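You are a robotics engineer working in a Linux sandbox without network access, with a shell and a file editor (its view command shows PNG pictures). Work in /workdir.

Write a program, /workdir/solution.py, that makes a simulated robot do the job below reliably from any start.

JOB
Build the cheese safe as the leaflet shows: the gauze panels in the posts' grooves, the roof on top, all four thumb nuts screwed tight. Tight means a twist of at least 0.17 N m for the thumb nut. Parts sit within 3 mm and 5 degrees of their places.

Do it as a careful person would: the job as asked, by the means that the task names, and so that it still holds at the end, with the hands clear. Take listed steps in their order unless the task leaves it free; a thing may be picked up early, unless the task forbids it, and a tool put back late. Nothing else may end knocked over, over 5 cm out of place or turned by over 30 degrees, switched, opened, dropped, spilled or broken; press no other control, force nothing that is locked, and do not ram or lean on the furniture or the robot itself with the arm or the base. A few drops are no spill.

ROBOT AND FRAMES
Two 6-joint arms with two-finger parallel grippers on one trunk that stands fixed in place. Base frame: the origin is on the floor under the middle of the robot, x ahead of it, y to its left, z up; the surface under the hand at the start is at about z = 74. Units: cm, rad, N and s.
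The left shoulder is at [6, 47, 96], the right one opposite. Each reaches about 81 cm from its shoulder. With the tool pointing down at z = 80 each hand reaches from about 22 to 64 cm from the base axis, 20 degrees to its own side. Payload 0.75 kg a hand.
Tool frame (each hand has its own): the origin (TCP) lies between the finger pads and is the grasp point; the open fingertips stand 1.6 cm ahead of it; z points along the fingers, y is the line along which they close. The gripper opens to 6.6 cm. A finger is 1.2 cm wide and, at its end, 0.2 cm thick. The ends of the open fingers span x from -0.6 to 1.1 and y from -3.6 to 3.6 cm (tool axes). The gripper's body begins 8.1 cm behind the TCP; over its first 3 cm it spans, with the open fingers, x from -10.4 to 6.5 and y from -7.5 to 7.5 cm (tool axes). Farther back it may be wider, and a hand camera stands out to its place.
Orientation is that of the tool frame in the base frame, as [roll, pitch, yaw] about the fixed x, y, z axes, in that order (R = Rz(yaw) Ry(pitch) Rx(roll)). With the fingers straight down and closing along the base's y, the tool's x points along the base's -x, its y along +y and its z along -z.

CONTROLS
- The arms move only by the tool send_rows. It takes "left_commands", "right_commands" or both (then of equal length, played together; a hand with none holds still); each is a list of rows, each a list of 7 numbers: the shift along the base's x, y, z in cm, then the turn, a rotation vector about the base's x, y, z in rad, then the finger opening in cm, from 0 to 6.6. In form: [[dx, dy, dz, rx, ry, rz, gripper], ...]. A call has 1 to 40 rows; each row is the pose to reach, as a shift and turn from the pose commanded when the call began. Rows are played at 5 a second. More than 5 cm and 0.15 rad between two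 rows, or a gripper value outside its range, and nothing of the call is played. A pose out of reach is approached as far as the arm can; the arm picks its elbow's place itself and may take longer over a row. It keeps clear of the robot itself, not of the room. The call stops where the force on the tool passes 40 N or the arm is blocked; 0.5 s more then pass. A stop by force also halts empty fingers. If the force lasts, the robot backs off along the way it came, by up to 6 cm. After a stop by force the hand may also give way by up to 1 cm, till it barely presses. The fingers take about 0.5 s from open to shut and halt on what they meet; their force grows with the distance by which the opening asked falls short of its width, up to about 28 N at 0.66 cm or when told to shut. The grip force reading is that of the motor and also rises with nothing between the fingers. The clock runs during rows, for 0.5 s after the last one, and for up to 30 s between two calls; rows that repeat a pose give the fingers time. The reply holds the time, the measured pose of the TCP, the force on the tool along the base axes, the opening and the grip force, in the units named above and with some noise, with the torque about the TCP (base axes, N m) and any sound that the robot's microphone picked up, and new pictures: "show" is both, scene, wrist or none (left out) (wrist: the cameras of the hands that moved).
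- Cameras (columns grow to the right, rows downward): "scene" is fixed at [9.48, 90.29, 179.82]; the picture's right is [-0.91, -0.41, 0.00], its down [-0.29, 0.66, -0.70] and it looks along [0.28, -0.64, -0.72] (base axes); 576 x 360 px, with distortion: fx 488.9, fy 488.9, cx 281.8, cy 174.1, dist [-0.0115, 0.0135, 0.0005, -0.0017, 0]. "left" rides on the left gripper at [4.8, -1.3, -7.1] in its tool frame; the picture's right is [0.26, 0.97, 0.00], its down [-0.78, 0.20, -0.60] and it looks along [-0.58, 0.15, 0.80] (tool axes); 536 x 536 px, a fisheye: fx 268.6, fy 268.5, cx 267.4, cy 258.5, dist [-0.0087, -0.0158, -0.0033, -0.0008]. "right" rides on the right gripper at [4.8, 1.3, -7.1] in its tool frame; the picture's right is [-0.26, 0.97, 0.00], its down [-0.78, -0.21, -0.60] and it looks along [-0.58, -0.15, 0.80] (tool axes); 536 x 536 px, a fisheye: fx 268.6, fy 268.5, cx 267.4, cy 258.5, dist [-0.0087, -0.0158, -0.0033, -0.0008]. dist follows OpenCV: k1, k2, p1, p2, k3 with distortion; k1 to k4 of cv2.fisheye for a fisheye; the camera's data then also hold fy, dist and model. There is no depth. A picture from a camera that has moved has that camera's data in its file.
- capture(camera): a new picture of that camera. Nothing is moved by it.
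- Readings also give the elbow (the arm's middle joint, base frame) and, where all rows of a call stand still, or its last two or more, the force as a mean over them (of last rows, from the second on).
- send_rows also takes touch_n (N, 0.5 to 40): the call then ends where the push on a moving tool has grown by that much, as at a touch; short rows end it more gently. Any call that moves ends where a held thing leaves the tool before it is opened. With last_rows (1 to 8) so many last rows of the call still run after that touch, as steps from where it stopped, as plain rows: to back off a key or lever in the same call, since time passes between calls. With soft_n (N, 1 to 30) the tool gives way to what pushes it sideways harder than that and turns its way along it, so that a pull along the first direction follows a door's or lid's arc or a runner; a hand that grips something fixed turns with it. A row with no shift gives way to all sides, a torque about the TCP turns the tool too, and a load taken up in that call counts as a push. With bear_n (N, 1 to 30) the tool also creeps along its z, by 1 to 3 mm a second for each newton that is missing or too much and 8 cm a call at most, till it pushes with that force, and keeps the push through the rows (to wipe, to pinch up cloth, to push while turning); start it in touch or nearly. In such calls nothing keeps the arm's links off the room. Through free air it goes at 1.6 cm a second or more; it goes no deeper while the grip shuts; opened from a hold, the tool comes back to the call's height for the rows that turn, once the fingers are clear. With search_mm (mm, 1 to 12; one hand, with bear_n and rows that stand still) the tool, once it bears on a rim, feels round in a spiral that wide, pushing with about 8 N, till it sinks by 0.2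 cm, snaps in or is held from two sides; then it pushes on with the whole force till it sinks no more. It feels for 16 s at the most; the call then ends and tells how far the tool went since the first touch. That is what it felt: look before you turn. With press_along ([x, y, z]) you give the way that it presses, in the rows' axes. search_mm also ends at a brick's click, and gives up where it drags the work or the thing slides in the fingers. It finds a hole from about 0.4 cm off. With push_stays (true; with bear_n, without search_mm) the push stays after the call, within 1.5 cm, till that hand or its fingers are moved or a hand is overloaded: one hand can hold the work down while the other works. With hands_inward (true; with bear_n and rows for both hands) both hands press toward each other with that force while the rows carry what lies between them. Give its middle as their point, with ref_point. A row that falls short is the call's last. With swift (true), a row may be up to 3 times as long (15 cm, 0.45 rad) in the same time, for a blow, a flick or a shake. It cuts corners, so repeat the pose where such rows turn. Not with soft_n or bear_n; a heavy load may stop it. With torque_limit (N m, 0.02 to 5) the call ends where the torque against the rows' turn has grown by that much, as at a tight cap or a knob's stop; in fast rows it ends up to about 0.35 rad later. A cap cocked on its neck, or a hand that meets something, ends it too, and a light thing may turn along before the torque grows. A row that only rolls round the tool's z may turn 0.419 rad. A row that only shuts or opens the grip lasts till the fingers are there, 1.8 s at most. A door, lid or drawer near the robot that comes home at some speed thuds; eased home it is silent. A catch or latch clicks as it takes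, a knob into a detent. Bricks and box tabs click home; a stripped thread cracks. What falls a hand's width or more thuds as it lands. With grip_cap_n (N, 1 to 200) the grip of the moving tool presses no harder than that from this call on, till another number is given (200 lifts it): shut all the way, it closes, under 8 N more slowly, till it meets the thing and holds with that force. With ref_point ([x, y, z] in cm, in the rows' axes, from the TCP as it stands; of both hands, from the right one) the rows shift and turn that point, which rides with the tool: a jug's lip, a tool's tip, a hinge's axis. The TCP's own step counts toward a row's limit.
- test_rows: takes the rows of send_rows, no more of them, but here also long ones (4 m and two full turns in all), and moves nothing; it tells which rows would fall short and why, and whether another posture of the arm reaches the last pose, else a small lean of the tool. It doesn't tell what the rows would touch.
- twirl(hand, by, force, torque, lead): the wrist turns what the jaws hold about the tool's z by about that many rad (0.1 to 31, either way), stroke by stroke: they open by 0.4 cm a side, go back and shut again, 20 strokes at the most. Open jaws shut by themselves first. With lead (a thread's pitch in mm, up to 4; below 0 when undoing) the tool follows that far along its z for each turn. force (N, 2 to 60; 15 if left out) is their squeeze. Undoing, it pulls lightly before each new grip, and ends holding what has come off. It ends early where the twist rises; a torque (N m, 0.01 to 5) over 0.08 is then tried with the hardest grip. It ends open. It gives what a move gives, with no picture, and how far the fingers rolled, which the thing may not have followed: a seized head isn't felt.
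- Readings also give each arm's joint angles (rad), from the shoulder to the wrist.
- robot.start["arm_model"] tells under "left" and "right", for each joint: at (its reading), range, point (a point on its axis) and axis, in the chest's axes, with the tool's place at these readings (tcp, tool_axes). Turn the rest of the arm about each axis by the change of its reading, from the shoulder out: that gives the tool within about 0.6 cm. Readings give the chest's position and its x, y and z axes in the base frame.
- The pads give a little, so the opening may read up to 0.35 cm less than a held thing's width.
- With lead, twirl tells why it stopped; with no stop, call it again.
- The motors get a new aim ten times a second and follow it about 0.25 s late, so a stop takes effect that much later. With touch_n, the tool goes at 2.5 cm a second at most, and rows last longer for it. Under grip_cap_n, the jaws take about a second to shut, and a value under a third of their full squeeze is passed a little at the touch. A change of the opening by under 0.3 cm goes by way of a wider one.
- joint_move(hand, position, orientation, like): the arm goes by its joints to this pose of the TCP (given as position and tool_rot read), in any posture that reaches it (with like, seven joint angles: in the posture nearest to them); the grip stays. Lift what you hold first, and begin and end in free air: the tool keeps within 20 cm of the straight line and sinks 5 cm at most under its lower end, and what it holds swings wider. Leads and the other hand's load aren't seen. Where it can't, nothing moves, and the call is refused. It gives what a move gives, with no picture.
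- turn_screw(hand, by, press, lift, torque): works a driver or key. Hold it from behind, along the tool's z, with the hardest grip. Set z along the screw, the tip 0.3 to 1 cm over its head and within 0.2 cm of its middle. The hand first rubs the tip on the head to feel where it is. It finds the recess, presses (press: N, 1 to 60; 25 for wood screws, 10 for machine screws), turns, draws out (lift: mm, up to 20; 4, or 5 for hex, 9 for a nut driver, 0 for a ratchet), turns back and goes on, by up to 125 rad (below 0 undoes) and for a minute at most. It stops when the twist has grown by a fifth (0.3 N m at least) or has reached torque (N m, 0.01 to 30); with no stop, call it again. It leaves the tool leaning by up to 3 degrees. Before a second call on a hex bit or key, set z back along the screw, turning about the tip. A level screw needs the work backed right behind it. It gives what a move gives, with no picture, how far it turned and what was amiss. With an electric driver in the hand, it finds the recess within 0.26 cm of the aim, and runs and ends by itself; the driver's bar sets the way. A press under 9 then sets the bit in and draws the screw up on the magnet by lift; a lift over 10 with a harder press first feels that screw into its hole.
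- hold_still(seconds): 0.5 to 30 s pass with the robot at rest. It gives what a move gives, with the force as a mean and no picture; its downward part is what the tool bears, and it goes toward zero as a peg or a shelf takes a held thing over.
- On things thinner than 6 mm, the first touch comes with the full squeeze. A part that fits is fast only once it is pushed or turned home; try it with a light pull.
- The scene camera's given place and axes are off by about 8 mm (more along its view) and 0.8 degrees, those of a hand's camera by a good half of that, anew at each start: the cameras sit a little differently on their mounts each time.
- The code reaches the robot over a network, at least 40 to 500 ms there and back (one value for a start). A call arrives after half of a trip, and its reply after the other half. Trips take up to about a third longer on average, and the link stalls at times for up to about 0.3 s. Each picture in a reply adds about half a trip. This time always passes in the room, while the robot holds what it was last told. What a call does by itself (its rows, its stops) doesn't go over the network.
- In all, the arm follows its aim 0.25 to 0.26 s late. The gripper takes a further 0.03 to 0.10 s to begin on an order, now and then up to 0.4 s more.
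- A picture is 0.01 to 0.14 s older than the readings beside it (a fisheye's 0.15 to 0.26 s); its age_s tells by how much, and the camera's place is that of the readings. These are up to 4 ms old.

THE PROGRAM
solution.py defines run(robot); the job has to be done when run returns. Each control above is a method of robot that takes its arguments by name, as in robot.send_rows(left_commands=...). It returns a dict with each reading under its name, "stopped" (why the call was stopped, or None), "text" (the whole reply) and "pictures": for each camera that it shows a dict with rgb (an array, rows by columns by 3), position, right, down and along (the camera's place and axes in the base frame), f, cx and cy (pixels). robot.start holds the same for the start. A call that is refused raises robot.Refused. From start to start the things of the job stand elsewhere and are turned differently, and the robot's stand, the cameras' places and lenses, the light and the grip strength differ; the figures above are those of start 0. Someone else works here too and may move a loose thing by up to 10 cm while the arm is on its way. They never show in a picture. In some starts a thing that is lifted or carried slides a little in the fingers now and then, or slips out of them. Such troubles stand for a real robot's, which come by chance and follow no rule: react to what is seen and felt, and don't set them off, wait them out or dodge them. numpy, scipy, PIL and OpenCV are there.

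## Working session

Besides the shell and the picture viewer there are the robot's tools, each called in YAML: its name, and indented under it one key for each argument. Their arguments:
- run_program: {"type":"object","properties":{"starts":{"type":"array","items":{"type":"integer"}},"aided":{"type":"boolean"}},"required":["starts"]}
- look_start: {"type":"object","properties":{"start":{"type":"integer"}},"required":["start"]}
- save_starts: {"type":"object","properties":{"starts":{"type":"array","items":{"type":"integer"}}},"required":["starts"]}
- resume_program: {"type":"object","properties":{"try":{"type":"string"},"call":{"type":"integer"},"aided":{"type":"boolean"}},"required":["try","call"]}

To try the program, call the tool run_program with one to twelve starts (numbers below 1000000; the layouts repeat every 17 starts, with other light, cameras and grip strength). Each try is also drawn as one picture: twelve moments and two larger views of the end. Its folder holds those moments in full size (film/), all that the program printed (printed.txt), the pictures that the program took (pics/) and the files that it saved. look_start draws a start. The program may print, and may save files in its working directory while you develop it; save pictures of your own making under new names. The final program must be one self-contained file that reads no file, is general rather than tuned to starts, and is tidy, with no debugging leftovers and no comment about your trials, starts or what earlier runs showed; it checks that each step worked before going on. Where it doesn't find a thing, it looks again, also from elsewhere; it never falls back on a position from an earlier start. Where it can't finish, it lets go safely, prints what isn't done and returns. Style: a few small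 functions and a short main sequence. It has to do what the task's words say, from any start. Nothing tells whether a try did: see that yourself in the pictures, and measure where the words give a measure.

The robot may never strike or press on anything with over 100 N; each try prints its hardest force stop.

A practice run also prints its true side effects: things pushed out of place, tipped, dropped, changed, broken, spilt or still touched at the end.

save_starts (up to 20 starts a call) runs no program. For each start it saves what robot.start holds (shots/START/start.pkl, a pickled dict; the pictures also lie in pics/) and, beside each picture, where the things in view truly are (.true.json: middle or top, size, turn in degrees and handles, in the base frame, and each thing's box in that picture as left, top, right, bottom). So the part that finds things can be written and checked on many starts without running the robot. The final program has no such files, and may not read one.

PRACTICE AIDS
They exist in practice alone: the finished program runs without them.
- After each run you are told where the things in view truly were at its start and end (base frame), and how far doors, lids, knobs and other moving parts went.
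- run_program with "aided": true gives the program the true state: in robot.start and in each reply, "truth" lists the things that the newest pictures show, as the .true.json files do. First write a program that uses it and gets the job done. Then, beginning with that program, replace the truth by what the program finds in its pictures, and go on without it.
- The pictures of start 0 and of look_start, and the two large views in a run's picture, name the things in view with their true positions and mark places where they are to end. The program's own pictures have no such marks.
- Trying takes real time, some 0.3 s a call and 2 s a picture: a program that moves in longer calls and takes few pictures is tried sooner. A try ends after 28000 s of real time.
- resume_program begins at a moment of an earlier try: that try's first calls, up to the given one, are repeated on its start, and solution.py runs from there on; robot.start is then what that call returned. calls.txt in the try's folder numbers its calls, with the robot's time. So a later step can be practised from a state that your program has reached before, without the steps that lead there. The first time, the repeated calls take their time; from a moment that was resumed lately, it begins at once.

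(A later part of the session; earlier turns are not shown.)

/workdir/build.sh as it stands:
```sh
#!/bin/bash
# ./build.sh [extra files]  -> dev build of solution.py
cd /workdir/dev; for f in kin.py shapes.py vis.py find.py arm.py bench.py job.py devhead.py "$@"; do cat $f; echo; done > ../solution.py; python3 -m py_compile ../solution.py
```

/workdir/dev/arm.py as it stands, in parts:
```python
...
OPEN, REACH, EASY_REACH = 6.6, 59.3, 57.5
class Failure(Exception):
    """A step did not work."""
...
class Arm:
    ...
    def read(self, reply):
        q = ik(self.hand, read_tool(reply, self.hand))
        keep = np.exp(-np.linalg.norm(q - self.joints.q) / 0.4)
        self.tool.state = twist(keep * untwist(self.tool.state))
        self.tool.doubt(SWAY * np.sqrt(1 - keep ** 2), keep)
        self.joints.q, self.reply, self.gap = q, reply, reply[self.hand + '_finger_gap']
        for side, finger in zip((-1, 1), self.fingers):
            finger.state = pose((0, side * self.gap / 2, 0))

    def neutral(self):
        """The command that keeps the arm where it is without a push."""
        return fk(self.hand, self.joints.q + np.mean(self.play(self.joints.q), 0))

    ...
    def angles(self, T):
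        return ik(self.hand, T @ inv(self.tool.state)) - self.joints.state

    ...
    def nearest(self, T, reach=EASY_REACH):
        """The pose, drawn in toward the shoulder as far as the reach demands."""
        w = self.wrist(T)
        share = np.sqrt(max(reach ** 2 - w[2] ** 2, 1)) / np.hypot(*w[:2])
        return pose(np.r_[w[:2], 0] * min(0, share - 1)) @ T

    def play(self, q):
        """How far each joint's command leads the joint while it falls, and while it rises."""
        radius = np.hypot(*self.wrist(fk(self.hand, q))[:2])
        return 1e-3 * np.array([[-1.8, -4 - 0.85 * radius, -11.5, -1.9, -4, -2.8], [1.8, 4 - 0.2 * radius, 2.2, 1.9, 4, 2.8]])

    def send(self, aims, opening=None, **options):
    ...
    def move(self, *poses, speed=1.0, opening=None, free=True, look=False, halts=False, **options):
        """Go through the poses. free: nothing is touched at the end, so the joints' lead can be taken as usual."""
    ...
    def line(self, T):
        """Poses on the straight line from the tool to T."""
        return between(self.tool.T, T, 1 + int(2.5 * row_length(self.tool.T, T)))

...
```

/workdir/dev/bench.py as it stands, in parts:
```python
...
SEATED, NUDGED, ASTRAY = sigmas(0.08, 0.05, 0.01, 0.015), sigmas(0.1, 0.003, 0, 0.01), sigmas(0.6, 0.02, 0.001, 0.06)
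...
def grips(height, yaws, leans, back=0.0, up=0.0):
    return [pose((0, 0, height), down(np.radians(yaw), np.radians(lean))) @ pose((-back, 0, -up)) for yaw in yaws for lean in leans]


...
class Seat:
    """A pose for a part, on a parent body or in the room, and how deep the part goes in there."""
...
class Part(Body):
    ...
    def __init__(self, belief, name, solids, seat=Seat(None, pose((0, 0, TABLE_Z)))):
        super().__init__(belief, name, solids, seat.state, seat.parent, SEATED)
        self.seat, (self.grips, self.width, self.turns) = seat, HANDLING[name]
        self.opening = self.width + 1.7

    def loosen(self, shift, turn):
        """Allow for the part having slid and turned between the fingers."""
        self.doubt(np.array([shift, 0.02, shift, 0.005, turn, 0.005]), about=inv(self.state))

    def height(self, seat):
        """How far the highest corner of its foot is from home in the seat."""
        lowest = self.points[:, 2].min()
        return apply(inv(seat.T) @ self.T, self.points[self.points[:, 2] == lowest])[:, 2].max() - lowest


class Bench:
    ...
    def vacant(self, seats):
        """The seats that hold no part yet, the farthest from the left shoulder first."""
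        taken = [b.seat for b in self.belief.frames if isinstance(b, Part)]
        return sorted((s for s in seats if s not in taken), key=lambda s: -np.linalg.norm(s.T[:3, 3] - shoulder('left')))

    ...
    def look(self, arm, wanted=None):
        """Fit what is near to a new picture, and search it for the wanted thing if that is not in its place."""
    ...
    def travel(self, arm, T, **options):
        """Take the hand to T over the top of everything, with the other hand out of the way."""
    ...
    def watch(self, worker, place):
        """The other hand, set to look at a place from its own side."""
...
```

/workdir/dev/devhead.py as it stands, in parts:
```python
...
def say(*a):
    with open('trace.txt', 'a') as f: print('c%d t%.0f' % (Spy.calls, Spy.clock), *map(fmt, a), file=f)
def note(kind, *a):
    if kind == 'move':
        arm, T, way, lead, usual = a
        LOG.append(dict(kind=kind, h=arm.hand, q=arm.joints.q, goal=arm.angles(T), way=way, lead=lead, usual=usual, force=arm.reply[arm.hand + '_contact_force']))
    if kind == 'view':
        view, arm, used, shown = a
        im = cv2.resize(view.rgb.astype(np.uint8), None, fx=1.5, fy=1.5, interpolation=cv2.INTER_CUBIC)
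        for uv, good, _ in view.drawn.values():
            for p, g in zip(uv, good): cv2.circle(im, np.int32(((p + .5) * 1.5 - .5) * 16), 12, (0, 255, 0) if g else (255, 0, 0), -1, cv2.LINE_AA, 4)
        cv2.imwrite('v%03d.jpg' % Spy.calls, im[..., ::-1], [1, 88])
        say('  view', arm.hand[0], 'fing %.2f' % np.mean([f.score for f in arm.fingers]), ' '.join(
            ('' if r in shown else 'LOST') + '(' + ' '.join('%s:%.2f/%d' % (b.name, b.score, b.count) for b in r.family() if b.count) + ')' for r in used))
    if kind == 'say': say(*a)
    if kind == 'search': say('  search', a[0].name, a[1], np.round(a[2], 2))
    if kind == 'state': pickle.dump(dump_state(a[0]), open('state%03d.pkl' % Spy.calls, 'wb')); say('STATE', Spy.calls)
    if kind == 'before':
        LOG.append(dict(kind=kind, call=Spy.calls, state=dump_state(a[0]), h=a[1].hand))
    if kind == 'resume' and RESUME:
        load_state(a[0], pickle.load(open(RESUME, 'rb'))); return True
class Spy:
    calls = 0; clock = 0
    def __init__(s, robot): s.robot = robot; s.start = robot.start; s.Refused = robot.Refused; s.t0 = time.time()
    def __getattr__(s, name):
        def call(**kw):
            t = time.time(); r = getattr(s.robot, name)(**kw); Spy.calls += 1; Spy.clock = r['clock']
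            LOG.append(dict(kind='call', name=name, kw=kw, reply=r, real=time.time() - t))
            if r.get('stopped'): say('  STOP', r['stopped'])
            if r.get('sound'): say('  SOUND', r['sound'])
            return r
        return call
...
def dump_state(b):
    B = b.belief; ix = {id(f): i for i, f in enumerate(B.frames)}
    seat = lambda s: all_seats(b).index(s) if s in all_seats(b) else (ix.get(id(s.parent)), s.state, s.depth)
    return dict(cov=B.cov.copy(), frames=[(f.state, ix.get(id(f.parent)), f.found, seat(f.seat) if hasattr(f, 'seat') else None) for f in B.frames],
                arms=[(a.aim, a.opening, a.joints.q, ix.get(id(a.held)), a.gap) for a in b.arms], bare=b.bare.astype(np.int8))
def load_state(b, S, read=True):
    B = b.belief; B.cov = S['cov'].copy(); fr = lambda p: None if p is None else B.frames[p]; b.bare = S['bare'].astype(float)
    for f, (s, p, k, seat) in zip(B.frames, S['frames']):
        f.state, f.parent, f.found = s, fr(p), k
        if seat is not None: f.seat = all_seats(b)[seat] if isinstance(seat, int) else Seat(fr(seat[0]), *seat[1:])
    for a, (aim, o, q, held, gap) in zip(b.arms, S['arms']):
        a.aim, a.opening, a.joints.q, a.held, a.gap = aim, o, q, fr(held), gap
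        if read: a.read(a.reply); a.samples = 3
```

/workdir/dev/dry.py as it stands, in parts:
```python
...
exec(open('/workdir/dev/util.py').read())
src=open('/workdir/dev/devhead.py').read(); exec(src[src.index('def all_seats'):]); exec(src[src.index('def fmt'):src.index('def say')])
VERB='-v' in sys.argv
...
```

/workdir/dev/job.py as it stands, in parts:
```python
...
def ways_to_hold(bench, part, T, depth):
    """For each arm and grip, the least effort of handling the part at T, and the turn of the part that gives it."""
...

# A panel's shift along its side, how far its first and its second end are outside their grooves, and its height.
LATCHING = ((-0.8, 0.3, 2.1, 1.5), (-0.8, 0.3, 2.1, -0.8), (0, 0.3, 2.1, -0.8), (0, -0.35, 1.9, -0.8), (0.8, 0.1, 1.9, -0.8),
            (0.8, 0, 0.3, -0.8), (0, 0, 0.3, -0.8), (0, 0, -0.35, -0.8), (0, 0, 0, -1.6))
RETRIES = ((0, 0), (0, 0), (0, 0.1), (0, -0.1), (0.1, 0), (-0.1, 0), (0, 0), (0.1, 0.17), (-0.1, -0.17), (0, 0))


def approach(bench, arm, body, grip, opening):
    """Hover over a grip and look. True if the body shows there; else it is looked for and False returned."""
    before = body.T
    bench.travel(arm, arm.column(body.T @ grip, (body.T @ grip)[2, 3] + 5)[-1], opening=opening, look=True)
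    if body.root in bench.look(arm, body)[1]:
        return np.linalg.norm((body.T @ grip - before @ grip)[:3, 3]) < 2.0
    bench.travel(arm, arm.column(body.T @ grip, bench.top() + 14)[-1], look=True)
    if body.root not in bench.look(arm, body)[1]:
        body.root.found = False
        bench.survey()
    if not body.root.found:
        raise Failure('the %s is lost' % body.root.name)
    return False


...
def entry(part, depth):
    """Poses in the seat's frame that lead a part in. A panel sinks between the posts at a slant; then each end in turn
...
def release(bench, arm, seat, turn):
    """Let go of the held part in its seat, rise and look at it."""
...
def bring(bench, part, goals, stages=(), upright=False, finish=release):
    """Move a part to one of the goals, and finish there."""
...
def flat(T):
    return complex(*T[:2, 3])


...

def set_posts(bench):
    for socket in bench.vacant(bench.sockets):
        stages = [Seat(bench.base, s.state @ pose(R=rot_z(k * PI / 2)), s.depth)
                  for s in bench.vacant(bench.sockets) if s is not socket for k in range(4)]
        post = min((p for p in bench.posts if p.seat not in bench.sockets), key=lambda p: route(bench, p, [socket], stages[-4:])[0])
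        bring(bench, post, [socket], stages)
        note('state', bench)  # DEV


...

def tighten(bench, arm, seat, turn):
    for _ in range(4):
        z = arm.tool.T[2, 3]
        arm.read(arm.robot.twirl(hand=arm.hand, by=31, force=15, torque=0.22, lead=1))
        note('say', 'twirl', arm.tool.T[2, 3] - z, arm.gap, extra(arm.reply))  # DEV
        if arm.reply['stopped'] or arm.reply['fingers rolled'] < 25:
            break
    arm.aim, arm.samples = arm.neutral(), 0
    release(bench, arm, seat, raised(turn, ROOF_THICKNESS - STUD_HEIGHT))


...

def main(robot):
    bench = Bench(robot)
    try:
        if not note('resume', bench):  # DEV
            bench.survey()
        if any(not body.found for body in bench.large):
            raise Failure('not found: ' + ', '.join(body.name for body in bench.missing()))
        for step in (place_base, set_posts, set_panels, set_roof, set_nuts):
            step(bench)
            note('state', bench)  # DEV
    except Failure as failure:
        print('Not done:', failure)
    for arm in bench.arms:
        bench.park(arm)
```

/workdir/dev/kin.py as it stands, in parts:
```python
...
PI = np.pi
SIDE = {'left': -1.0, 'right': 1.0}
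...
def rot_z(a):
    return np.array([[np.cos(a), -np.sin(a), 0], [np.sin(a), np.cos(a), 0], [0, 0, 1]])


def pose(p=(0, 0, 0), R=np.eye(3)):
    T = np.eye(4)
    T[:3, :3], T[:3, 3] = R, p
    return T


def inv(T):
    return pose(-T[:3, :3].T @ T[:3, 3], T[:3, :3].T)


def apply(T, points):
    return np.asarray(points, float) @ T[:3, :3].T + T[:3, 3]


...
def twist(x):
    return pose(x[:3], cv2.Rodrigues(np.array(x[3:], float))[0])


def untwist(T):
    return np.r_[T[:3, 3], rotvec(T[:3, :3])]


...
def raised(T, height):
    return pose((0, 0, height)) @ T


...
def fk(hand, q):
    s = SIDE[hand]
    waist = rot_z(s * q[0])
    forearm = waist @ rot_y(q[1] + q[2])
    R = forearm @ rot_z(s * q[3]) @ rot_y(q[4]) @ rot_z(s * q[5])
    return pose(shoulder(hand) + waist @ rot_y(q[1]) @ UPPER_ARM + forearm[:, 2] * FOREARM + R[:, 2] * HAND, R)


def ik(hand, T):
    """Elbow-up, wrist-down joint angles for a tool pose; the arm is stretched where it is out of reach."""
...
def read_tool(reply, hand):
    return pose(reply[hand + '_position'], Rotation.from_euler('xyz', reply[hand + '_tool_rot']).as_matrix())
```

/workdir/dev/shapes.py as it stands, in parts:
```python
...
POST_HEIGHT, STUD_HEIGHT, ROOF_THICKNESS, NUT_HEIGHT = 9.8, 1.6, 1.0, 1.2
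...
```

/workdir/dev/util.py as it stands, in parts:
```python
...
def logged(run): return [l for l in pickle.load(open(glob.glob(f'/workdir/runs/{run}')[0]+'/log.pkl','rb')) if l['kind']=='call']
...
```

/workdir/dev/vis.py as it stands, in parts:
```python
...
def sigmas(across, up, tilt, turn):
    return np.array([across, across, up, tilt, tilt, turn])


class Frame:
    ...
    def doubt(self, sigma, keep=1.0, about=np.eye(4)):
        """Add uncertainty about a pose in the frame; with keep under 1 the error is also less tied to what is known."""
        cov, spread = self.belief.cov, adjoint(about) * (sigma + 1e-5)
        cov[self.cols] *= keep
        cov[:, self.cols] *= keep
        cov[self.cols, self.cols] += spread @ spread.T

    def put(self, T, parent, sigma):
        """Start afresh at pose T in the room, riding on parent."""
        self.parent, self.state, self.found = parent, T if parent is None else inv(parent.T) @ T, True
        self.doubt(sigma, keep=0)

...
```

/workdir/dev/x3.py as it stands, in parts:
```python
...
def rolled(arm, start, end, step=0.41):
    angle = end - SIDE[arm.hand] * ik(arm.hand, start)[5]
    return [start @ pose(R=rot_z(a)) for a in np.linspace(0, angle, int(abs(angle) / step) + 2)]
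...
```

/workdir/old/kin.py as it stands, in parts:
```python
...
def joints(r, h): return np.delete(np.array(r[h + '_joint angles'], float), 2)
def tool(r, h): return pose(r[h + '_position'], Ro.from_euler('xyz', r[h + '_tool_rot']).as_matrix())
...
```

View /workdir/pics/m.png

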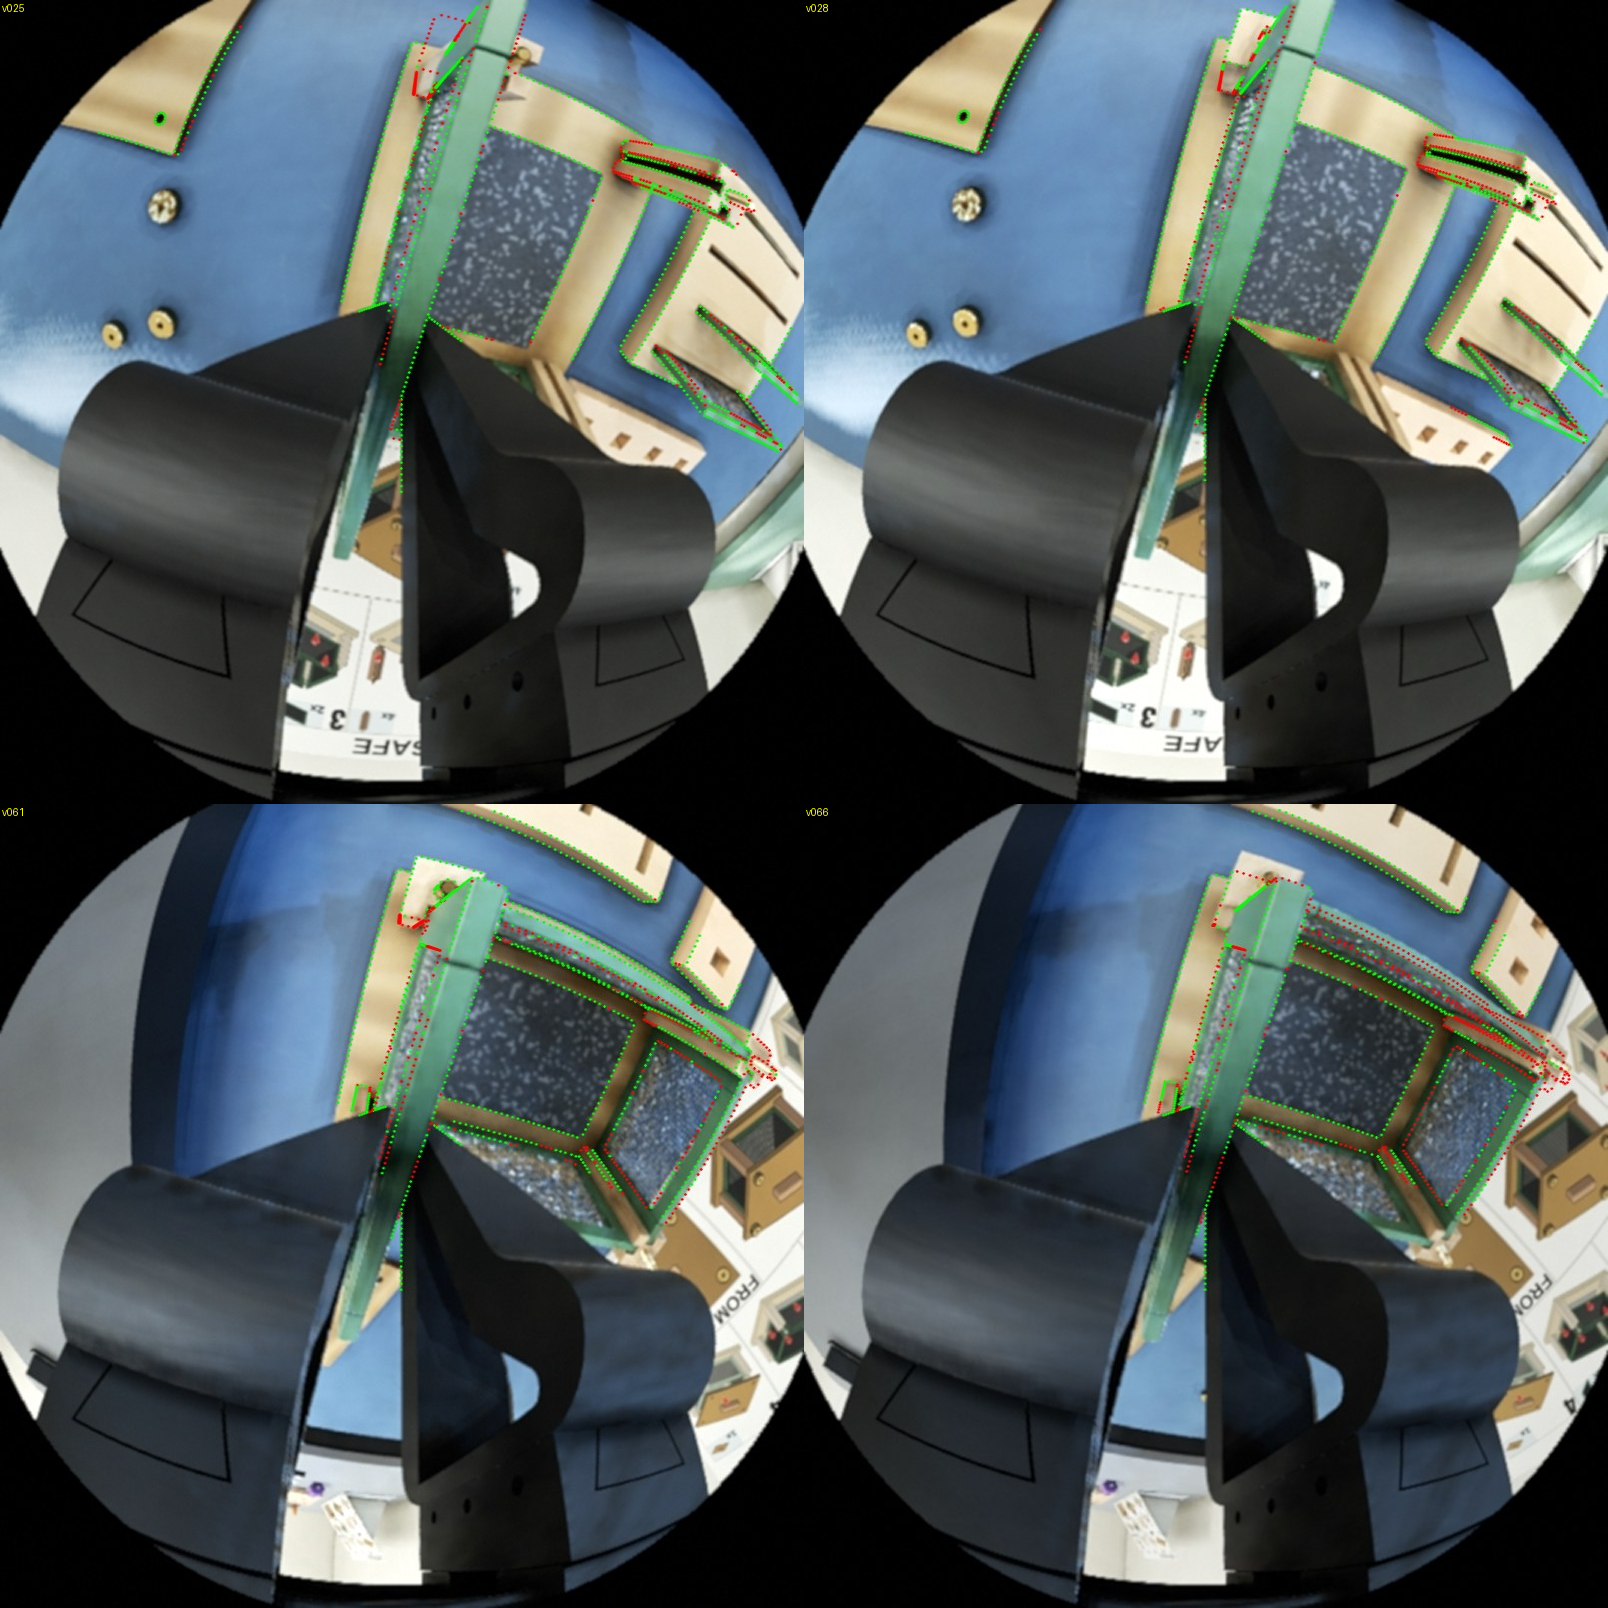

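```bash
cd /workdir; python3 - <<'E'
p='dev/job.py'; s=open(p).read()
a=s.index("# A panel's shift"); b=s.index('def approach(')
s=s[:a]+'''# A panel's shift along its side, how far its first and its second end are outside their grooves, and its height.
LATCHING = ((-0.95, 0.3, 2.2, 1.5), (-0.95, 0.3, 2.2, -0.8), (0, 0.3, 2.1, -0.8), (0, -0.35, 1.9, -0.8), (1.0, 0.1, 1.9, -0.8),
            (1.0, 0, 0.3, -0.8), (0, 0, 0.3, -0.8), (0, -0.1, -0.4, -0.8), (0, 0.35, 0.35, -1.0), (0, 0, 0, -2.5))
RETRIES = ((0, 0), (0, 0), (0, 0.1), (0, -0.1), (0.1, 0), (-0.1, 0), (0, 0), (0.1, 0.17), (-0.1, -0.17), (0, 0))


'''+s[b:]
a=s.index('def tighten('); b=s.index('def main(')
s=s[:a]+'''def rolled(arm, start, angle, step=0.41):
    """Commands that only roll the hand, clockwise as seen from above for a positive angle."""
    return [start @ pose(R=rot_z(a)) for a in np.linspace(0, angle, int(abs(angle) / step) + 2)]


def stroke(arm, nut):
    """Turn the gripped nut on, with a light push: fast while it runs free, slowly where it may seat. Gives the angle."""
    before, free = arm.roll, FREE_RUN - nut.turned
    angle, step = (min(ROLL - before, free), 0.41) if free > 0.5 else (min(ROLL - before, 3.8), 0.1)
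    arm.send(rolled(arm, raised(arm.neutral(), -0.25), angle, step), torque_limit=TWIST, show='wrist')
    nut.turned += arm.roll - before
    note('nut', 'stroke %.2f' % nut.turned, arm, nut)  # DEV
    return arm.roll - before


def regrip(arm, nut, T):
    """Open, come back to the pose T, roll the hand back and shut."""
    q = np.r_[arm.angles(T)[:5], arm.joints.q[5]]
    aims = [arm.aim] + rolled(arm, fk(arm.hand, q + np.mean(arm.play(q), 0)), -ROLL - arm.roll)
    arm.send(aims + aims[-1:], [nut.opening] * len(aims) + [0])
    note('nut', 'regrip', arm, nut)  # DEV


def screw_down(arm, nut, T):
    """Turn a nut till it twice in a row stops the twist. False if the grip is lost or it never does."""
    level, resisted = T[2, 3], False
    for _ in range(16):
        if arm.roll > ROLL - 0.6:
            regrip(arm, nut, T)
            T = raised(T, 0.6 * (level - arm.tool.T[2, 3]))
        if abs(arm.gap - nut.width) > 0.3:
            return False
        angle = stroke(arm, nut)
        stopped = 'torque' in (arm.stopped or '')
        if stopped and resisted and angle < 0.5:
            return True
        resisted = stopped
    return False


def start_nut(bench, arm, seat, turn):
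    """Turn the nut that has been set on its stud into the thread."""
    arm.held.turned = 0.0
    stroke(arm, arm.held)
    release(bench, arm, seat, raised(turn, -0.1))


def tighten(bench, nut):
    for _ in range(4):
        costs, turns = ways_to_hold(bench, nut, nut.T, 0)
        a = costs[:, 0].argmin()
        arm, grip = bench.arms[a], turns[a, 0] @ nut.grips[0]
        if approach(bench, arm, nut, grip, nut.opening):
            T = pose(np.r_[nut.T[:2, 3], bench.crown.T[2, 3] + ROOF_THICKNESS + 1.9], (nut.T @ grip)[:3, :3])
            arm.move(*arm.line(T), speed=0.5)
            arm.grip(0)
            tight = screw_down(arm, nut, T)
            note('after', bench, arm, nut)  # DEV
            arm.held = nut
            release(bench, arm, nut.seat, pose((0, 0, max(-0.05 - nut.turned * PITCH / 2 / PI, ROOF_THICKNESS - STUD_HEIGHT))))
            if tight:
                return
    raise Failure('a thumb nut does not come tight')


def start_nuts(bench):
    stages = [Seat(bench.roof, pose((x, y, ROOF_THICKNESS))) for x in (-3.5, 3.5) for y in (-5.5, 5.5)]
    for stud in bench.vacant(bench.studs):
        nut = min((n for n in bench.nuts if n.seat not in bench.studs), key=lambda n: abs(flat(n.T) - flat(stud.T)))
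        bring(bench, nut, [stud], stages, upright=True, finish=start_nut)
        note('state', bench)  # DEV


def tighten_nuts(bench):
    for k in (0, 2, 1, 3):
        tighten(bench, next(nut for nut in bench.nuts if nut.seat is bench.studs[k]))


'''+s[b:]
s=s.replace("set_roof, set_nuts)","set_roof, start_nuts, tighten_nuts)")
s=s.replace("def set_posts(bench):","ROLL, FREE_RUN, TWIST, PITCH = 2.85, 32.0, 0.2, 0.1\n\n\ndef set_posts(bench):")
open(p,'w').write(s)
p='dev/arm.py'; s=open(p).read()
s=s.replace("        for side, finger in zip((-1, 1), self.fingers):\n            finger.state","        self.roll = SIDE[self.hand] * q[5]\n        for side, finger in zip((-1, 1), self.fingers):\n            finger.state")
open(p,'w').write(s)
p='dev/bench.py'; s=open(p).read()
s=s.replace("        self.opening = self.width + 1.7\n","        self.opening, self.turned = self.width + 1.7, 0.0\n")
open(p,'w').write(s)
p='dev/devhead.py'; s=open(p).read()
s=s.replace("    if kind == 'say': say(*a)\n","""    if kind == 'say': say(*a)
    if kind == 'nut': report(*a)
    if kind == 'after': AFTER(*a)
""")
s=s.replace("class Spy:","""AFTER = lambda *a: None
def tr(arm, word, near=None, r=3):
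    return [(x['centre'], x['yaw'], x['tilt']) for x in arm.reply.get('truth') or [] if word in x['name'] and (near is None or np.hypot(*(np.array(x['centre']) - near)[:2]) < r)]
def report(tag, arm, nut):
    r = arm.reply; seat = nut.seat if nut.parent is not arm.tool else nut
    say(tag, 'tz %.2f' % (-read_tool(r, arm.hand)[:3, 2] @ r[arm.hand + '_wrist_torque']), 'roll %.3f' % arm.roll, 'lead6 %.0f' % (1e3 * (ik(arm.hand, arm.aim) - arm.joints.q)[5]),
        'gap', arm.gap, 'tool', arm.tool.T[:3, 3] - seat.T[:3, 3], r[arm.hand + '_contact_force'], tr(arm, 'nut', seat.T[:3, 3], 2), tr(arm, 'roof'))
class Spy:""")
s=s.replace("arms=[(a.aim","turned=[n.turned for n in b.nuts], arms=[(a.aim")
s=s.replace("    for a, (aim, o, q, held, gap) in zip","    for n, t in zip(b.nuts, S.get('turned', ())): n.turned = t\n    for a, (aim, o, q, held, gap) in zip")
open(p,'w').write(s)
E
cat > dev/x4.py <<'E'
RESUME='/workdir/runs/020_start60/state045.pkl'
def place_base(bench): pass
old_lower = lower
KK = [0]
def lower(bench, arm, seat, turn):
    part = arm.held
    if part.name != 'panel': return old_lower(bench, arm, seat, turn)
    KK[0] += 1
    steps = entry(part, seat.depth)
    goal = lambda step: seat.T @ step @ turn @ inv(part.state)
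    posts = sorted(bench.posts, key=lambda p: np.linalg.norm((p.T - seat.T)[:3, 3]))[:2]
    def observe(tag, watch=False):
        part.loosen(0.05, 0.04)
        for p in posts: p.doubt(sigmas(0, 0, 0.05, 0.02))
        bench.look(arm, seat.parent)
        if watch:
            w = bench.watch(arm, seat.T[:3, 3]); bench.look(w, seat.parent)
            truth = tr(w, 'panel', seat.T[:3, 3], 4), tr(w, 'post', seat.T[:3, 3], 10)
        else: truth = tr(arm, 'panel', seat.T[:3, 3], 4), tr(arm, 'post', seat.T[:3, 3], 10)
        tops = [apply(inv(seat.T) @ p.T, (0, 0, 9.8)) for p in posts]
        say(tag, untwist(inv(seat.T) @ part.T @ inv(turn)), 'lean %.1f' % np.degrees(np.arccos(-part.state[2, 2])), np.round(tops, 2)[:, :2].tolist(), ['%.2f' % p.score for p in posts], truth)
        for p in posts: p.put(p.seat.T, p.seat.parent, SEATED)
    bench.travel(arm, arm.nearest(goal(steps[0]), REACH - 0.5), look=True)
    end = lambda x, a, b, z: pose((x, -(a + b) / 2, seat.depth + z), rot_z((b - a) / np.ptp(part.points[:, 0])))
    bad = steps[:5] + ([end(1, 0, 0.5, -0.8), end(0, 0, 0.5, -0.8), end(0, 0, 0.45, -2.5)] if KK[0] != 2 else [end(0.2, 0, 1.9, -.8), end(0.2, 0, 0.3, -0.8), end(0, 0, 0, -2.5)])
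    for tag, path in (('bad', bad), ('good', steps)):
        observe('hover')
        arm.move(*map(goal, path), speed=0.4, free=False, look=True, halts=True)
        observe(tag, True)
        if tag == 'bad':
            arm.move(raised(arm.tool.T, (seat.T @ steps[0] - part.T)[2, 3]), goal(steps[0]), speed=0.6, look=True, halts=True)
    arm.move(*[goal(pose((0, 0, z))) for z in np.linspace(steps[-1][2, 3], -0.35, 5)[1:]], speed=0.35, free=False, look=True)
    observe('home')
    return True
COUNT = [0]
def AFTER(bench, arm, nut):
    COUNT[0] += 1
    if COUNT[0] in (1, 4):
        for k in range(8 if COUNT[0] == 1 else 22):
            if arm.roll > 2.95 or abs(arm.gap - nut.width) > 0.3: break
            a = arm.aim @ pose(R=rot_z(0.04)); arm.send([a] * 3, show='wrist'); report('step', arm, nut)
            if COUNT[0] == 1 and abs(arm.reply[arm.hand + '_wrist_torque'][2]) > 0.38: break
E
./build.sh x4.py
```

```text
(no output)
```

resume_program:
  try: "020_start60"
  call: 45
  aided: true

```text
start 60: the program ran to its end; ended at 651 s after 136 calls; force stops 0; side effects: none; picture: runs/022_start60/film.png
truly, at the start (base frame, cm): cheese safe base middle [38.7, 16.8, 75.0], turned -174.0 degrees; corner post middle [50.5, 47.4, 81.0], turned -92.0 degrees; corner post middle [50.3, 41.9, 81.0], turned -92.0 degrees; corner post middle [50.1, 36.4, 81.0], turned -92.0 degrees; corner post middle [49.9, 30.9, 81.0], turned -92.0 degrees; short gauze panel middle [25.9, 39.6, 79.3], turned -88.0 degrees; long gauze panel middle [30.7, 39.8, 79.3], turned -88.0 degrees; short gauze panel middle [35.5, 40.0, 79.3], turned -88.0 degrees; long gauze panel middle [40.3, 40.1, 79.3], turned -88.0 degrees; cheese safe roof middle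 [29.5, -15.1, 75.9], turned -98.0 degrees; thumb nut middle [56.0, -10.3, 74.6], turned -16.0 degrees; thumb nut middle [50.7, -33.1, 74.6], turned 157.0 degrees; thumb nut middle [53.2, -5.0, 74.6], turned 65.0 degrees; thumb nut middle [43.5, -5.9, 74.6], turned 90.0 degrees; panel holder middle [33.1, 39.9, 75.1], turned -88.0 degrees; post holder middle [50.2, 39.1, 75.0], turned -92.0 degrees
truly, at the end (base frame, cm): cheese safe base middle [38.8, 16.8, 75.0], turned -175.0 degrees; corner post middle [47.9, 11.1, 81.0], turned 95.0 degrees; corner post middle [46.6, 24.1, 81.0], turned -177.0 degrees; corner post middle [29.7, 22.5, 81.0], turned -84.0 degrees; corner post middle [30.9, 9.5, 81.0], turned 3.0 degrees; short gauze panel middle [47.2, 17.6, 80.8], turned -84.0 degrees; long gauze panel middle [39.5, 10.3, 80.8], turned 6.0 degrees; short gauze panel middle [30.3, 16.1, 80.8], turned -84.0 degrees; long gauze panel middle [38.1, 23.3, 80.8], turned 5.0 degrees; cheese safe roof middle [38.8, 16.9, 87.7], turned 5.0 degrees; thumb nut middle [30.9, 9.5, 87.9], turned -151.0 degrees; thumb nut middle [42.0, -29.7, 74.6], turned -14.0 degrees; thumb nut middle [47.9, 11.1, 87.9], turned -49.0 degrees; thumb nut middle [46.6, 24.1, 87.9], turned -36.0 degrees; panel holder middle [33.1, 39.9, 75.1], turned -88.0 degrees; post holder middle [50.1, 39.2, 75.0], turned -93.0 degrees
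Not done: the right arm was stopped on its way: stopped in row 11 (right hand): the held thing left the tool; the commanded pose is now the measured one
calls 136 clock 650 real 790 in calls 733
```

```bash
cd /workdir; grep -v '  view' runs/022_start60/trace.txt | cut -c1-330; tail -12 runs/022_start60/trace.txt | cut -c1-300; python3 - <<'E'
exec(open('/workdir/dev/util.py').read())
L=logged('022_start60')
for l in L[-5:]:
    r=l['reply']; print(len(l['kw'].get('right_commands',[])), r['right_position'], r['right_finger_gap'], r['clock'], r['stopped'], r.get('sound'), [x for x in r['text'].split('\n') if 'sound' in x or 'thud' in x])
print(np.round(L[-2]['kw'].get('right_commands'),2))
E
```

```text
c0 t0 STATE 0
c0 t0 STATE 0
c0 t0 route panel 0.79 left lean 0.00 [47.09 17.34 75.96] True
c3 t175 pick panel left [-0.01 -0.04 -0.03|-3 1 2] 0.51
c5 t181 hover [-1.05 -1.53 12.60|-14 16 171] lean 0.1 [[-6.56, 0.02], [6.52, -0.06]] ['0.55', '0.45'] ([([48.7, 16.8, 93.6], -75.0, 1)], [([47.8, 11.1, 81.0], 96.0, 0), ([46.6, 24.1, 81.0], -175.0, 0)])
c7 t196 bad [0.10 -0.27 7.03|5 -2 37] lean 0.2 [[-6.98, -0.05], [6.65, -0.02]] ['0.52', '0.38'] ([([47.4, 17.8, 87.9], -83.0, 1)], [([47.8, 10.9, 81.1], 96.0, 3), ([46.6, 24.2, 81.1], -174.0, 1)])
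c8 t200 hover [-0.71 -1.22 10.94|5 -13 159] lean 0.1 [[-6.55, -0.04], [6.54, -0.05]] ['0.30', '0.46'] ([([48.4, 17.0, 92.0], -75.0, 1)], [([47.8, 11.1, 81.0], 96.0, 0), ([46.6, 24.1, 81.0], -175.0, 0)])
c11 t213 good [0.01 -0.10 7.29|3 3 3] lean 0.3 [[-6.54, -0.01], [6.55, -0.04]] ['0.53', '0.42'] ([([47.2, 17.7, 88.4], -84.0, 0)], [([47.8, 11.2, 81.0], 95.0, 0), ([46.6, 24.1, 81.0], -174.0, 0)])
c12 t216 home [-0.07 -0.16 -0.26|1 2 -4] lean 0.4 [[-6.5, 0.0], [6.56, -0.07]] ['0.00', '0.37'] ([([47.3, 17.6, 80.8], -85.0, 0)], [([47.9, 11.2, 81.1], 95.0, 0), ([46.6, 24.1, 81.1], -174.0, 0)])
c14 t221 placed [0.02 0.05 0.00|-2 3 -4] 0.69 293
c14 t221 STATE 14
c14 t221 route panel 0.86 left lean 0.00 [39.26  9.96 75.95] True
c18 t234 pick panel left [0.12 0.04 0.17|1 3 3] 0.47
c20 t241 hover [-0.95 -1.29 11.19|-2 3 127] lean 0.3 [[-8.47, -0.0], [8.53, -0.01]] ['0.72', '0.67'] ([([38.4, 8.9, 92.0], 13.0, 0)], [([47.9, 11.2, 81.0], 95.0, 0), ([31.0, 9.5, 81.0], 5.0, 0)])
c22 t256 bad [-0.08 -0.35 7.31|-11 1 16] lean 0.2 [[-8.79, 0.42], [8.54, -0.26]] ['0.17', '0.57'] ([([39.2, 10.0, 88.0], 6.0, 1)], [([47.9, 11.0, 81.1], 96.0, 1), ([30.9, 10.3, 81.2], 6.0, 8)])
c23 t259 hover [-0.87 -1.08 11.08|7 -1 116] lean 0.2 [[-8.5, 0.03], [8.5, 0.0]] ['0.70', '0.00'] ([([38.6, 9.1, 92.0], 12.0, 0)], [([47.8, 11.1, 81.0], 96.0, 0), ([30.9, 9.5, 81.0], 6.0, 0)])
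c26 t272 good [0.04 0.07 7.09|7 -5 -6] lean 0.5 [[-8.55, 0.03], [8.51, -0.02]] ['0.39', '0.53'] ([([39.3, 10.3, 87.9], 5.0, 0)], [([47.9, 11.1, 81.0], 95.0, 0), ([30.9, 9.5, 81.1], 6.0, 0)])
c27 t276 home [0.19 -0.12 -0.08|1 -14 -3] lean 1.4 [[-8.51, -0.08], [8.5, 0.0]] ['0.86', '0.00'] ([([39.4, 10.2, 80.8], 6.0, 0)], [([47.9, 11.1, 81.1], 96.0, 0), ([30.9, 9.4, 81.1], 5.0, 0)])
c29 t280 placed [0.03 -0.05 -0.00|-1 3 5] 0.70 228
c29 t280 STATE 29
c29 t280 route panel 0.82 left lean 0.00 [38.03 22.91 75.97] True
c33 t294 pick panel left [0.03 -0.04 -0.06|-1 3 2] 0.48
c35 t302 hover [-0.89 -1.20 11.26|-4 4 126] lean 0.6 [[8.52, -0.01], [-8.59, 0.09]] ['0.44', '0.29'] ([([38.8, 24.5, 92.1], 13.0, 0)], [([46.6, 24.1, 81.0], -174.0, 0), ([29.7, 22.4, 81.0], -85.0, 0)])
c37 t316 bad [0.02 -0.25 7.23|-3 -6 29] lean 0.4 [[8.6, -0.02], [-8.85, 0.19]] ['0.70', '0.42'] ([([38.0, 23.5, 88.0], 7.0, 1)], [([46.9, 24.2, 81.1], -175.0, 3), ([29.6, 22.4, 81.1], -84.0, 0)])
c38 t320 hover [-0.88 -1.40 11.24|-3 -7 119] lean 0.3 [[8.59, -0.02], [-8.57, 0.05]] ['0.47', '0.24'] ([([38.9, 24.7, 92.1], 12.0, 0)], [([46.8, 24.2, 81.1], -175.0, 2), ([29.6, 22.4, 81.0], -84.0, 0)])
c41 t333 good [-0.06 0.04 7.30|1 -0 4] lean 0.4 [[8.6, 0.09], [-8.57, 0.07]] ['0.61', '0.64'] ([([38.1, 23.2, 88.1], 6.0, 0)], [([46.6, 24.1, 81.1], -173.0, 0), ([29.6, 22.4, 81.1], -84.0, 1)])
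c42 t337 home [-0.33 0.16 -0.08|-1 31 -3] lean 2.0 [[8.58, 0.15], [-8.5, -0.0]] ['0.51', '0.00'] ([([38.2, 23.1, 80.8], 6.0, 1)], [([46.6, 24.0, 81.1], -173.0, 1), ([29.6, 22.4, 81.1], -85.0, 1)])
c44 t342 placed [-0.00 -0.05 0.00|1 -0 1] 0.73 280
c44 t342 STATE 44
c44 t342 route panel 0.73 left lean 0.00 [30.23 15.58 75.97] True
c48 t356 pick panel left [-0.01 0.05 0.08|-2 -1 1] 0.47
c50 t362 hover [-1.10 -1.06 11.13|3 7 172] lean 0.4 [[-6.52, -0.02], [6.52, 0.19]] ['0.64', '0.53'] ([([29.0, 17.0, 92.0], -75.0, 0)], [([29.6, 22.4, 81.0], -85.0, 0), ([30.9, 9.5, 81.0], 5.0, 0)])
c52 t377 bad [0.14 -0.35 7.31|-3 -13 34] lean 0.2 [[-7.12, 0.02], [6.58, -0.22]] ['0.65', '0.56'] ([([29.9, 16.0, 88.1], -82.0, 0)], [([29.6, 22.9, 81.1], -85.0, 4), ([30.8, 9.5, 81.1], 6.0, 1)])
c53 t381 hover [-0.88 -1.14 11.46|3 -5 160] lean 0.4 [[-6.53, 0.01], [6.58, 0.08]] ['0.91', '0.52'] ([([29.0, 16.8, 92.4], -75.0, 0)], [([29.6, 22.5, 81.0], -84.0, 0), ([30.9, 9.5, 81.0], 6.0, 0)])
c56 t395 good [-0.02 -0.09 7.20|-3 -0 -1] lean 0.7 [[-6.6, -0.08], [6.6, -0.05]] ['0.64', '0.56'] ([([30.2, 16.1, 88.1], -84.0, 1)], [([29.6, 22.5, 81.1], -84.0, 1), ([30.9, 9.5, 81.1], 6.0, 0)])
c57 t399 home [0.14 0.22 -0.15|-1 -4 -5] lean 1.2 [[-6.48, 0.13], [6.5, 0.0]] ['0.44', '0.00'] ([([30.4, 16.0, 80.9], -84.0, 1)], [([29.7, 22.4, 81.1], -83.0, 0), ([31.0, 9.5, 81.1], 5.0, 1)])
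c59 t404 placed [0.09 0.05 0.00|-4 6 -4] 0.58 280
c59 t404 STATE 59
c59 t404 STATE 59
c59 t404 route roof 13.45 left lean 40.00 [38.64 16.47 85.77] True
c63 t418 pick roof left [-0.02 0.12 0.05|-4 1 1] 1.76
c66 t431 at roof [-0.08 -0.12 3.04|4 -9 5] 3.17 in hand [-0.11 -0.04  2.88] lean 39 1.76 [-0.1, -4.0, 3.3]
c68 t437 at roof [0.04 -0.06 0.71|-1 4 5] 0.76 in hand [-0.07 -0.03  2.88] lean 39 1.76 [1.3, -3.4, 2.4]
c70 t442 at roof [0.09 -0.03 -0.06|2 3 6] -0.01 in hand [-0.02 -0.03  2.88] lean 40 1.76 [0.6, -2.5, 7.9]
c72 t446 placed [-0.01 -0.01 -0.01|-1 2 6] 0.34 164
c72 t446 STATE 72
c72 t446 route nut 31.84 right lean 30.00 [35.81 10.64 86.75] False
c76 t458 pick nut right [-0.18 0.02 0.07|4 -4 3] 2.37
c78 t464 at nut [0.19 0.14 1.47|11 0 -1] 1.49 in hand [-0.2  -0.09  1.87] lean 30 2.28 [1.8, 5.5, 4.8]
c79 t468 at nut [-0.05 -0.01 -0.03|-1 6 0] -0.02 in hand [-0.2  -0.09  1.87] lean 30 2.24 [1.4, 3.9, 8.0]
c81 t473 placed [-0.00 -0.04 -0.00|0 -0 0] 0.47 68
c81 t473 route nut 10.36 left lean 0.00 [47.89 11.09 87.37] True
c85 t486 pick nut left [-0.12 0.05 -0.14|0 -4 3] 2.35
c87 t491 at nut [0.06 0.10 1.41|-2 2 4] 1.41 in hand [-0.   -0.12  2.09] lean 0 2.35 [-4.5, 3.7, 1.2]
c88 t494 at nut [-0.02 -0.03 -0.07|1 -0 -3] -0.07 in hand [-0.   -0.12  2.09] lean 0 2.35 [-1.4, 0.8, 6.1]
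c89 t497 stroke 2.60 tz 0.03 roll 2.836 lead6 -14 gap 2.21 tool [-0.12  0.06  2.09] [3.2, -3.6, -0.9] [([48.0, 11.0, 87.9], -49.0, 1)] [([38.9, 16.8, 87.7], 6.0, 0)]
c91 t501 placed [0.04 -0.12 -0.00|0 0 0] 0.41 66
c91 t501 STATE 91
c91 t501 route nut 27.62 right lean 30.00 [35.97 10.83 86.78] False
c95 t519 pick nut right [-0.08 0.00 -0.06|0 -2 -5] 2.22
c97 t524 at nut [0.01 0.19 1.57|-2 0 -3] 1.58 in hand [-0.12 -0.22  2.05] lean 30 2.22 [2.5, 3.2, 5.3]
c98 t528 at nut [-0.04 0.02 -0.11|22 -13 3] -0.08 in hand [-0.18 -0.25  2.01] lean 32 2.22 [1.5, 3.2, 6.4]
c100 t533 placed [-0.01 -0.08 -0.00|0 -0 -0] 0.47 68
c100 t533 route nut 6.68 left lean 0.00 [46.6  24.1  87.38] True
c104 t547 pick nut left [0.04 -0.06 0.05|-3 -1 -4] 2.35
c106 t552 at nut [-0.04 -0.10 1.63|3 -3 -5] 1.64 in hand [-0.02  0.03  1.9 ] lean 0 2.21 [3.5, -2.6, 5.2]
c107 t555 at nut [0.11 -0.08 -0.01|1 -2 -3] -0.01 in hand [-0.02  0.03  1.9 ] lean 0 2.21 [3.4, -3.5, 9.1]
c108 t559 stroke 2.94 tz 0.00 roll 2.836 lead6 -13 gap 2.21 tool [ 0.02 -0.01  1.9 ] [3.3, -2.6, 0.5] [([46.5, 24.1, 88.0], -37.0, 0)] [([38.8, 16.8, 87.7], 6.0, 0)]
c110 t563 placed [-0.09 0.01 0.00|-0 -0 0] 0.44 63
c110 t563 STATE 110
c110 t563 route nut 27.88 right lean 30.00 [35.96 10.85 86.78] False
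c114 t580 pick nut right [-0.09 0.01 0.00|2 0 4] 2.40
c116 t586 at nut [0.03 0.13 1.47|1 -2 -4] 1.47 in hand [-0.19 -0.11  1.99] lean 30 2.40 [3.2, 3.6, 3.7]
c117 t590 at nut [-0.07 -0.02 -0.07|33 -20 -0] -0.02 in hand [-0.24 -0.11  1.95] lean 32 2.40 [1.5, 3.0, 7.0]
c119 t596 placed [0.06 -0.02 0.00|0 -0 0] 0.43 68
c119 t596 route nut 7.08 left lean 0.00 [30.99  9.5  87.38] True
c123 t609 pick nut left [0.02 0.08 0.09|1 -2 -3] 2.24
c125 t614 at nut [0.19 0.06 1.68|-2 -5 -3] 1.69 in hand [-0.    0.02  1.86] lean 0 2.24 [2.3, -2.9, 5.2]
c126 t617 at nut [0.13 -0.21 -0.02|-8 -3 8] -0.01 in hand [-0.    0.02  1.86] lean 0 2.23 [3.6, -3.9, 9.3]
c127 t622 stroke 2.88 tz 0.04 roll 2.839 lead6 -10 gap 2.22 tool [0.01 0.01 1.86] [1.8, 0.9, -1.7] [([30.9, 9.4, 87.9], -151.0, 1)] [([38.8, 16.9, 87.7], 6.0, 0)]
c129 t626 placed [0.10 -0.04 -0.00|-0 0 -0] 0.41 61
c129 t626 STATE 129
c129 t626 route nut 33.68 right lean 30.00 [35.91 10.75 86.79] False
c133 t642 pick nut right [-0.23 -0.08 0.01|6 -5 -1] 2.32
c135 t647   STOP stopped in row 11 (right hand): the held thing left the tool; the commanded pose is now the measured one
c125 t614   view l fing 1.00 (base:0.55/111 roof:0.51/163 nut:0.30/10) LOST() LOST() LOST(nut:0.14/77)
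c125 t614 at nut [0.19 0.06 1.68|-2 -5 -3] 1.69 in hand [-0.    0.02  1.86] lean 0 2.24 [2.3, -2.9, 5.2]
c126 t617   view l fing 0.99 (base:0.70/113 post:0.00/6 roof:0.50/157) LOST() LOST() LOST(nut:0.14/81)
c126 t617 at nut [0.13 -0.21 -0.02|-8 -3 8] -0.01 in hand [-0.    0.02  1.86] lean 0 2.23 [3.6, -3.9, 9.3]
c127 t622 stroke 2.88 tz 0.04 roll 2.839 lead6 -10 gap 2.22 tool [0.01 0.01 1.86] [1.8, 0.9, -1.7] [([30.9, 9.4, 87.9], -151.0, 1)] [([38.8, 16.9, 87.7], 6.0, 0)]
c129 t626   view l fing 0.66 (base:0.37/41 roof:0.88/96 nut:0.41/61) LOST() LOST()
c129 t626 placed [0.10 -0.04 -0.00|-0 0 -0] 0.41 61
c129 t626 STATE 129
c129 t626 route nut 33.68 right lean 30.00 [35.91 10.75 86.79] False
c131 t639   view r fing 1.00 (nut:0.52/69)
c133 t642 pick nut right [-0.23 -0.08 0.01|6 -5 -1] 2.32
c135 t647   STOP stopped in row 11 (right hand): the held thing left the tool; the commanded pose is now the measured one
7 [50.94, -32.78, 75.92] 3.98 641.2 None None []
2 [51.06, -32.82, 75.97] 2.32 642.5 None None []
5 [50.94, -32.92, 76.66] 2.32 644.2 None None []
23 [48.3, -25.06, 93.58] 0.0 647.0 stopped in row 11 (right hand): the held thing left the tool; the commanded pose is now the measured one None []
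13 [26.9, -45.37, 101.6] 0.0 650.5 None None []
[[ -0.12   0.11   0.31   0.     0.     0.01   0.  ]
 [ -0.22   0.02   1.93   0.     0.     0.     0.  ]
 [  0.17  -0.01   5.06  -0.    -0.01   0.     0.  ]
 [ -0.02  -0.22   8.88  -0.01  -0.    -0.     0.  ]
 [ -0.16  -0.31  12.71  -0.01  -0.    -0.     0.  ]
 [ -0.33  -0.41  16.53  -0.01  -0.    -0.01   0.  ]
 [ -1.27   2.25  17.62  -0.01  -0.     0.01   0.  ]
 [ -2.46   5.89  16.18  -0.02   0.02   0.03   0.  ]
 [ -3.73   9.53  16.18  -0.02   0.02   0.05   0.  ]
 [ -5.09  13.1   16.11  -0.03   0.03   0.07   0.  ]
 [ -6.41  16.71  16.13  -0.03   0.02   0.09   0.  ]
 [ -7.67  20.32  16.15  -0.03   0.02   0.1    0.  ]
 [ -8.91  23.94  16.19  -0.03   0.02   0.11   0.  ]
 [-10.24  27.54  16.22  -0.03   0.02   0.11   0.  ]
 [-11.51  31.15  16.25  -0.03   0.02   0.11   0.  ]
 [-12.76  34.78  16.31  -0.03   0.02   0.11   0.  ]
 [-14.11  38.37  16.35  -0.02   0.02   0.1    0.  ]
 [-15.41  41.96  16.39  -0.02   0.02   0.09   0.  ]
 [-15.72  43.27  14.79  -0.02   0.02   0.08   0.  ]
 [-15.68  43.43  12.72  -0.03   0.02   0.09   0.  ]
 [-15.65  43.5   12.18  -0.03   0.02   0.09   0.  ]
 [-15.65  43.5   12.18  -0.03   0.02   0.09   0.  ]
 [-15.65  43.5   12.18  -0.03   0.02   0.09   0.  ]]
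```

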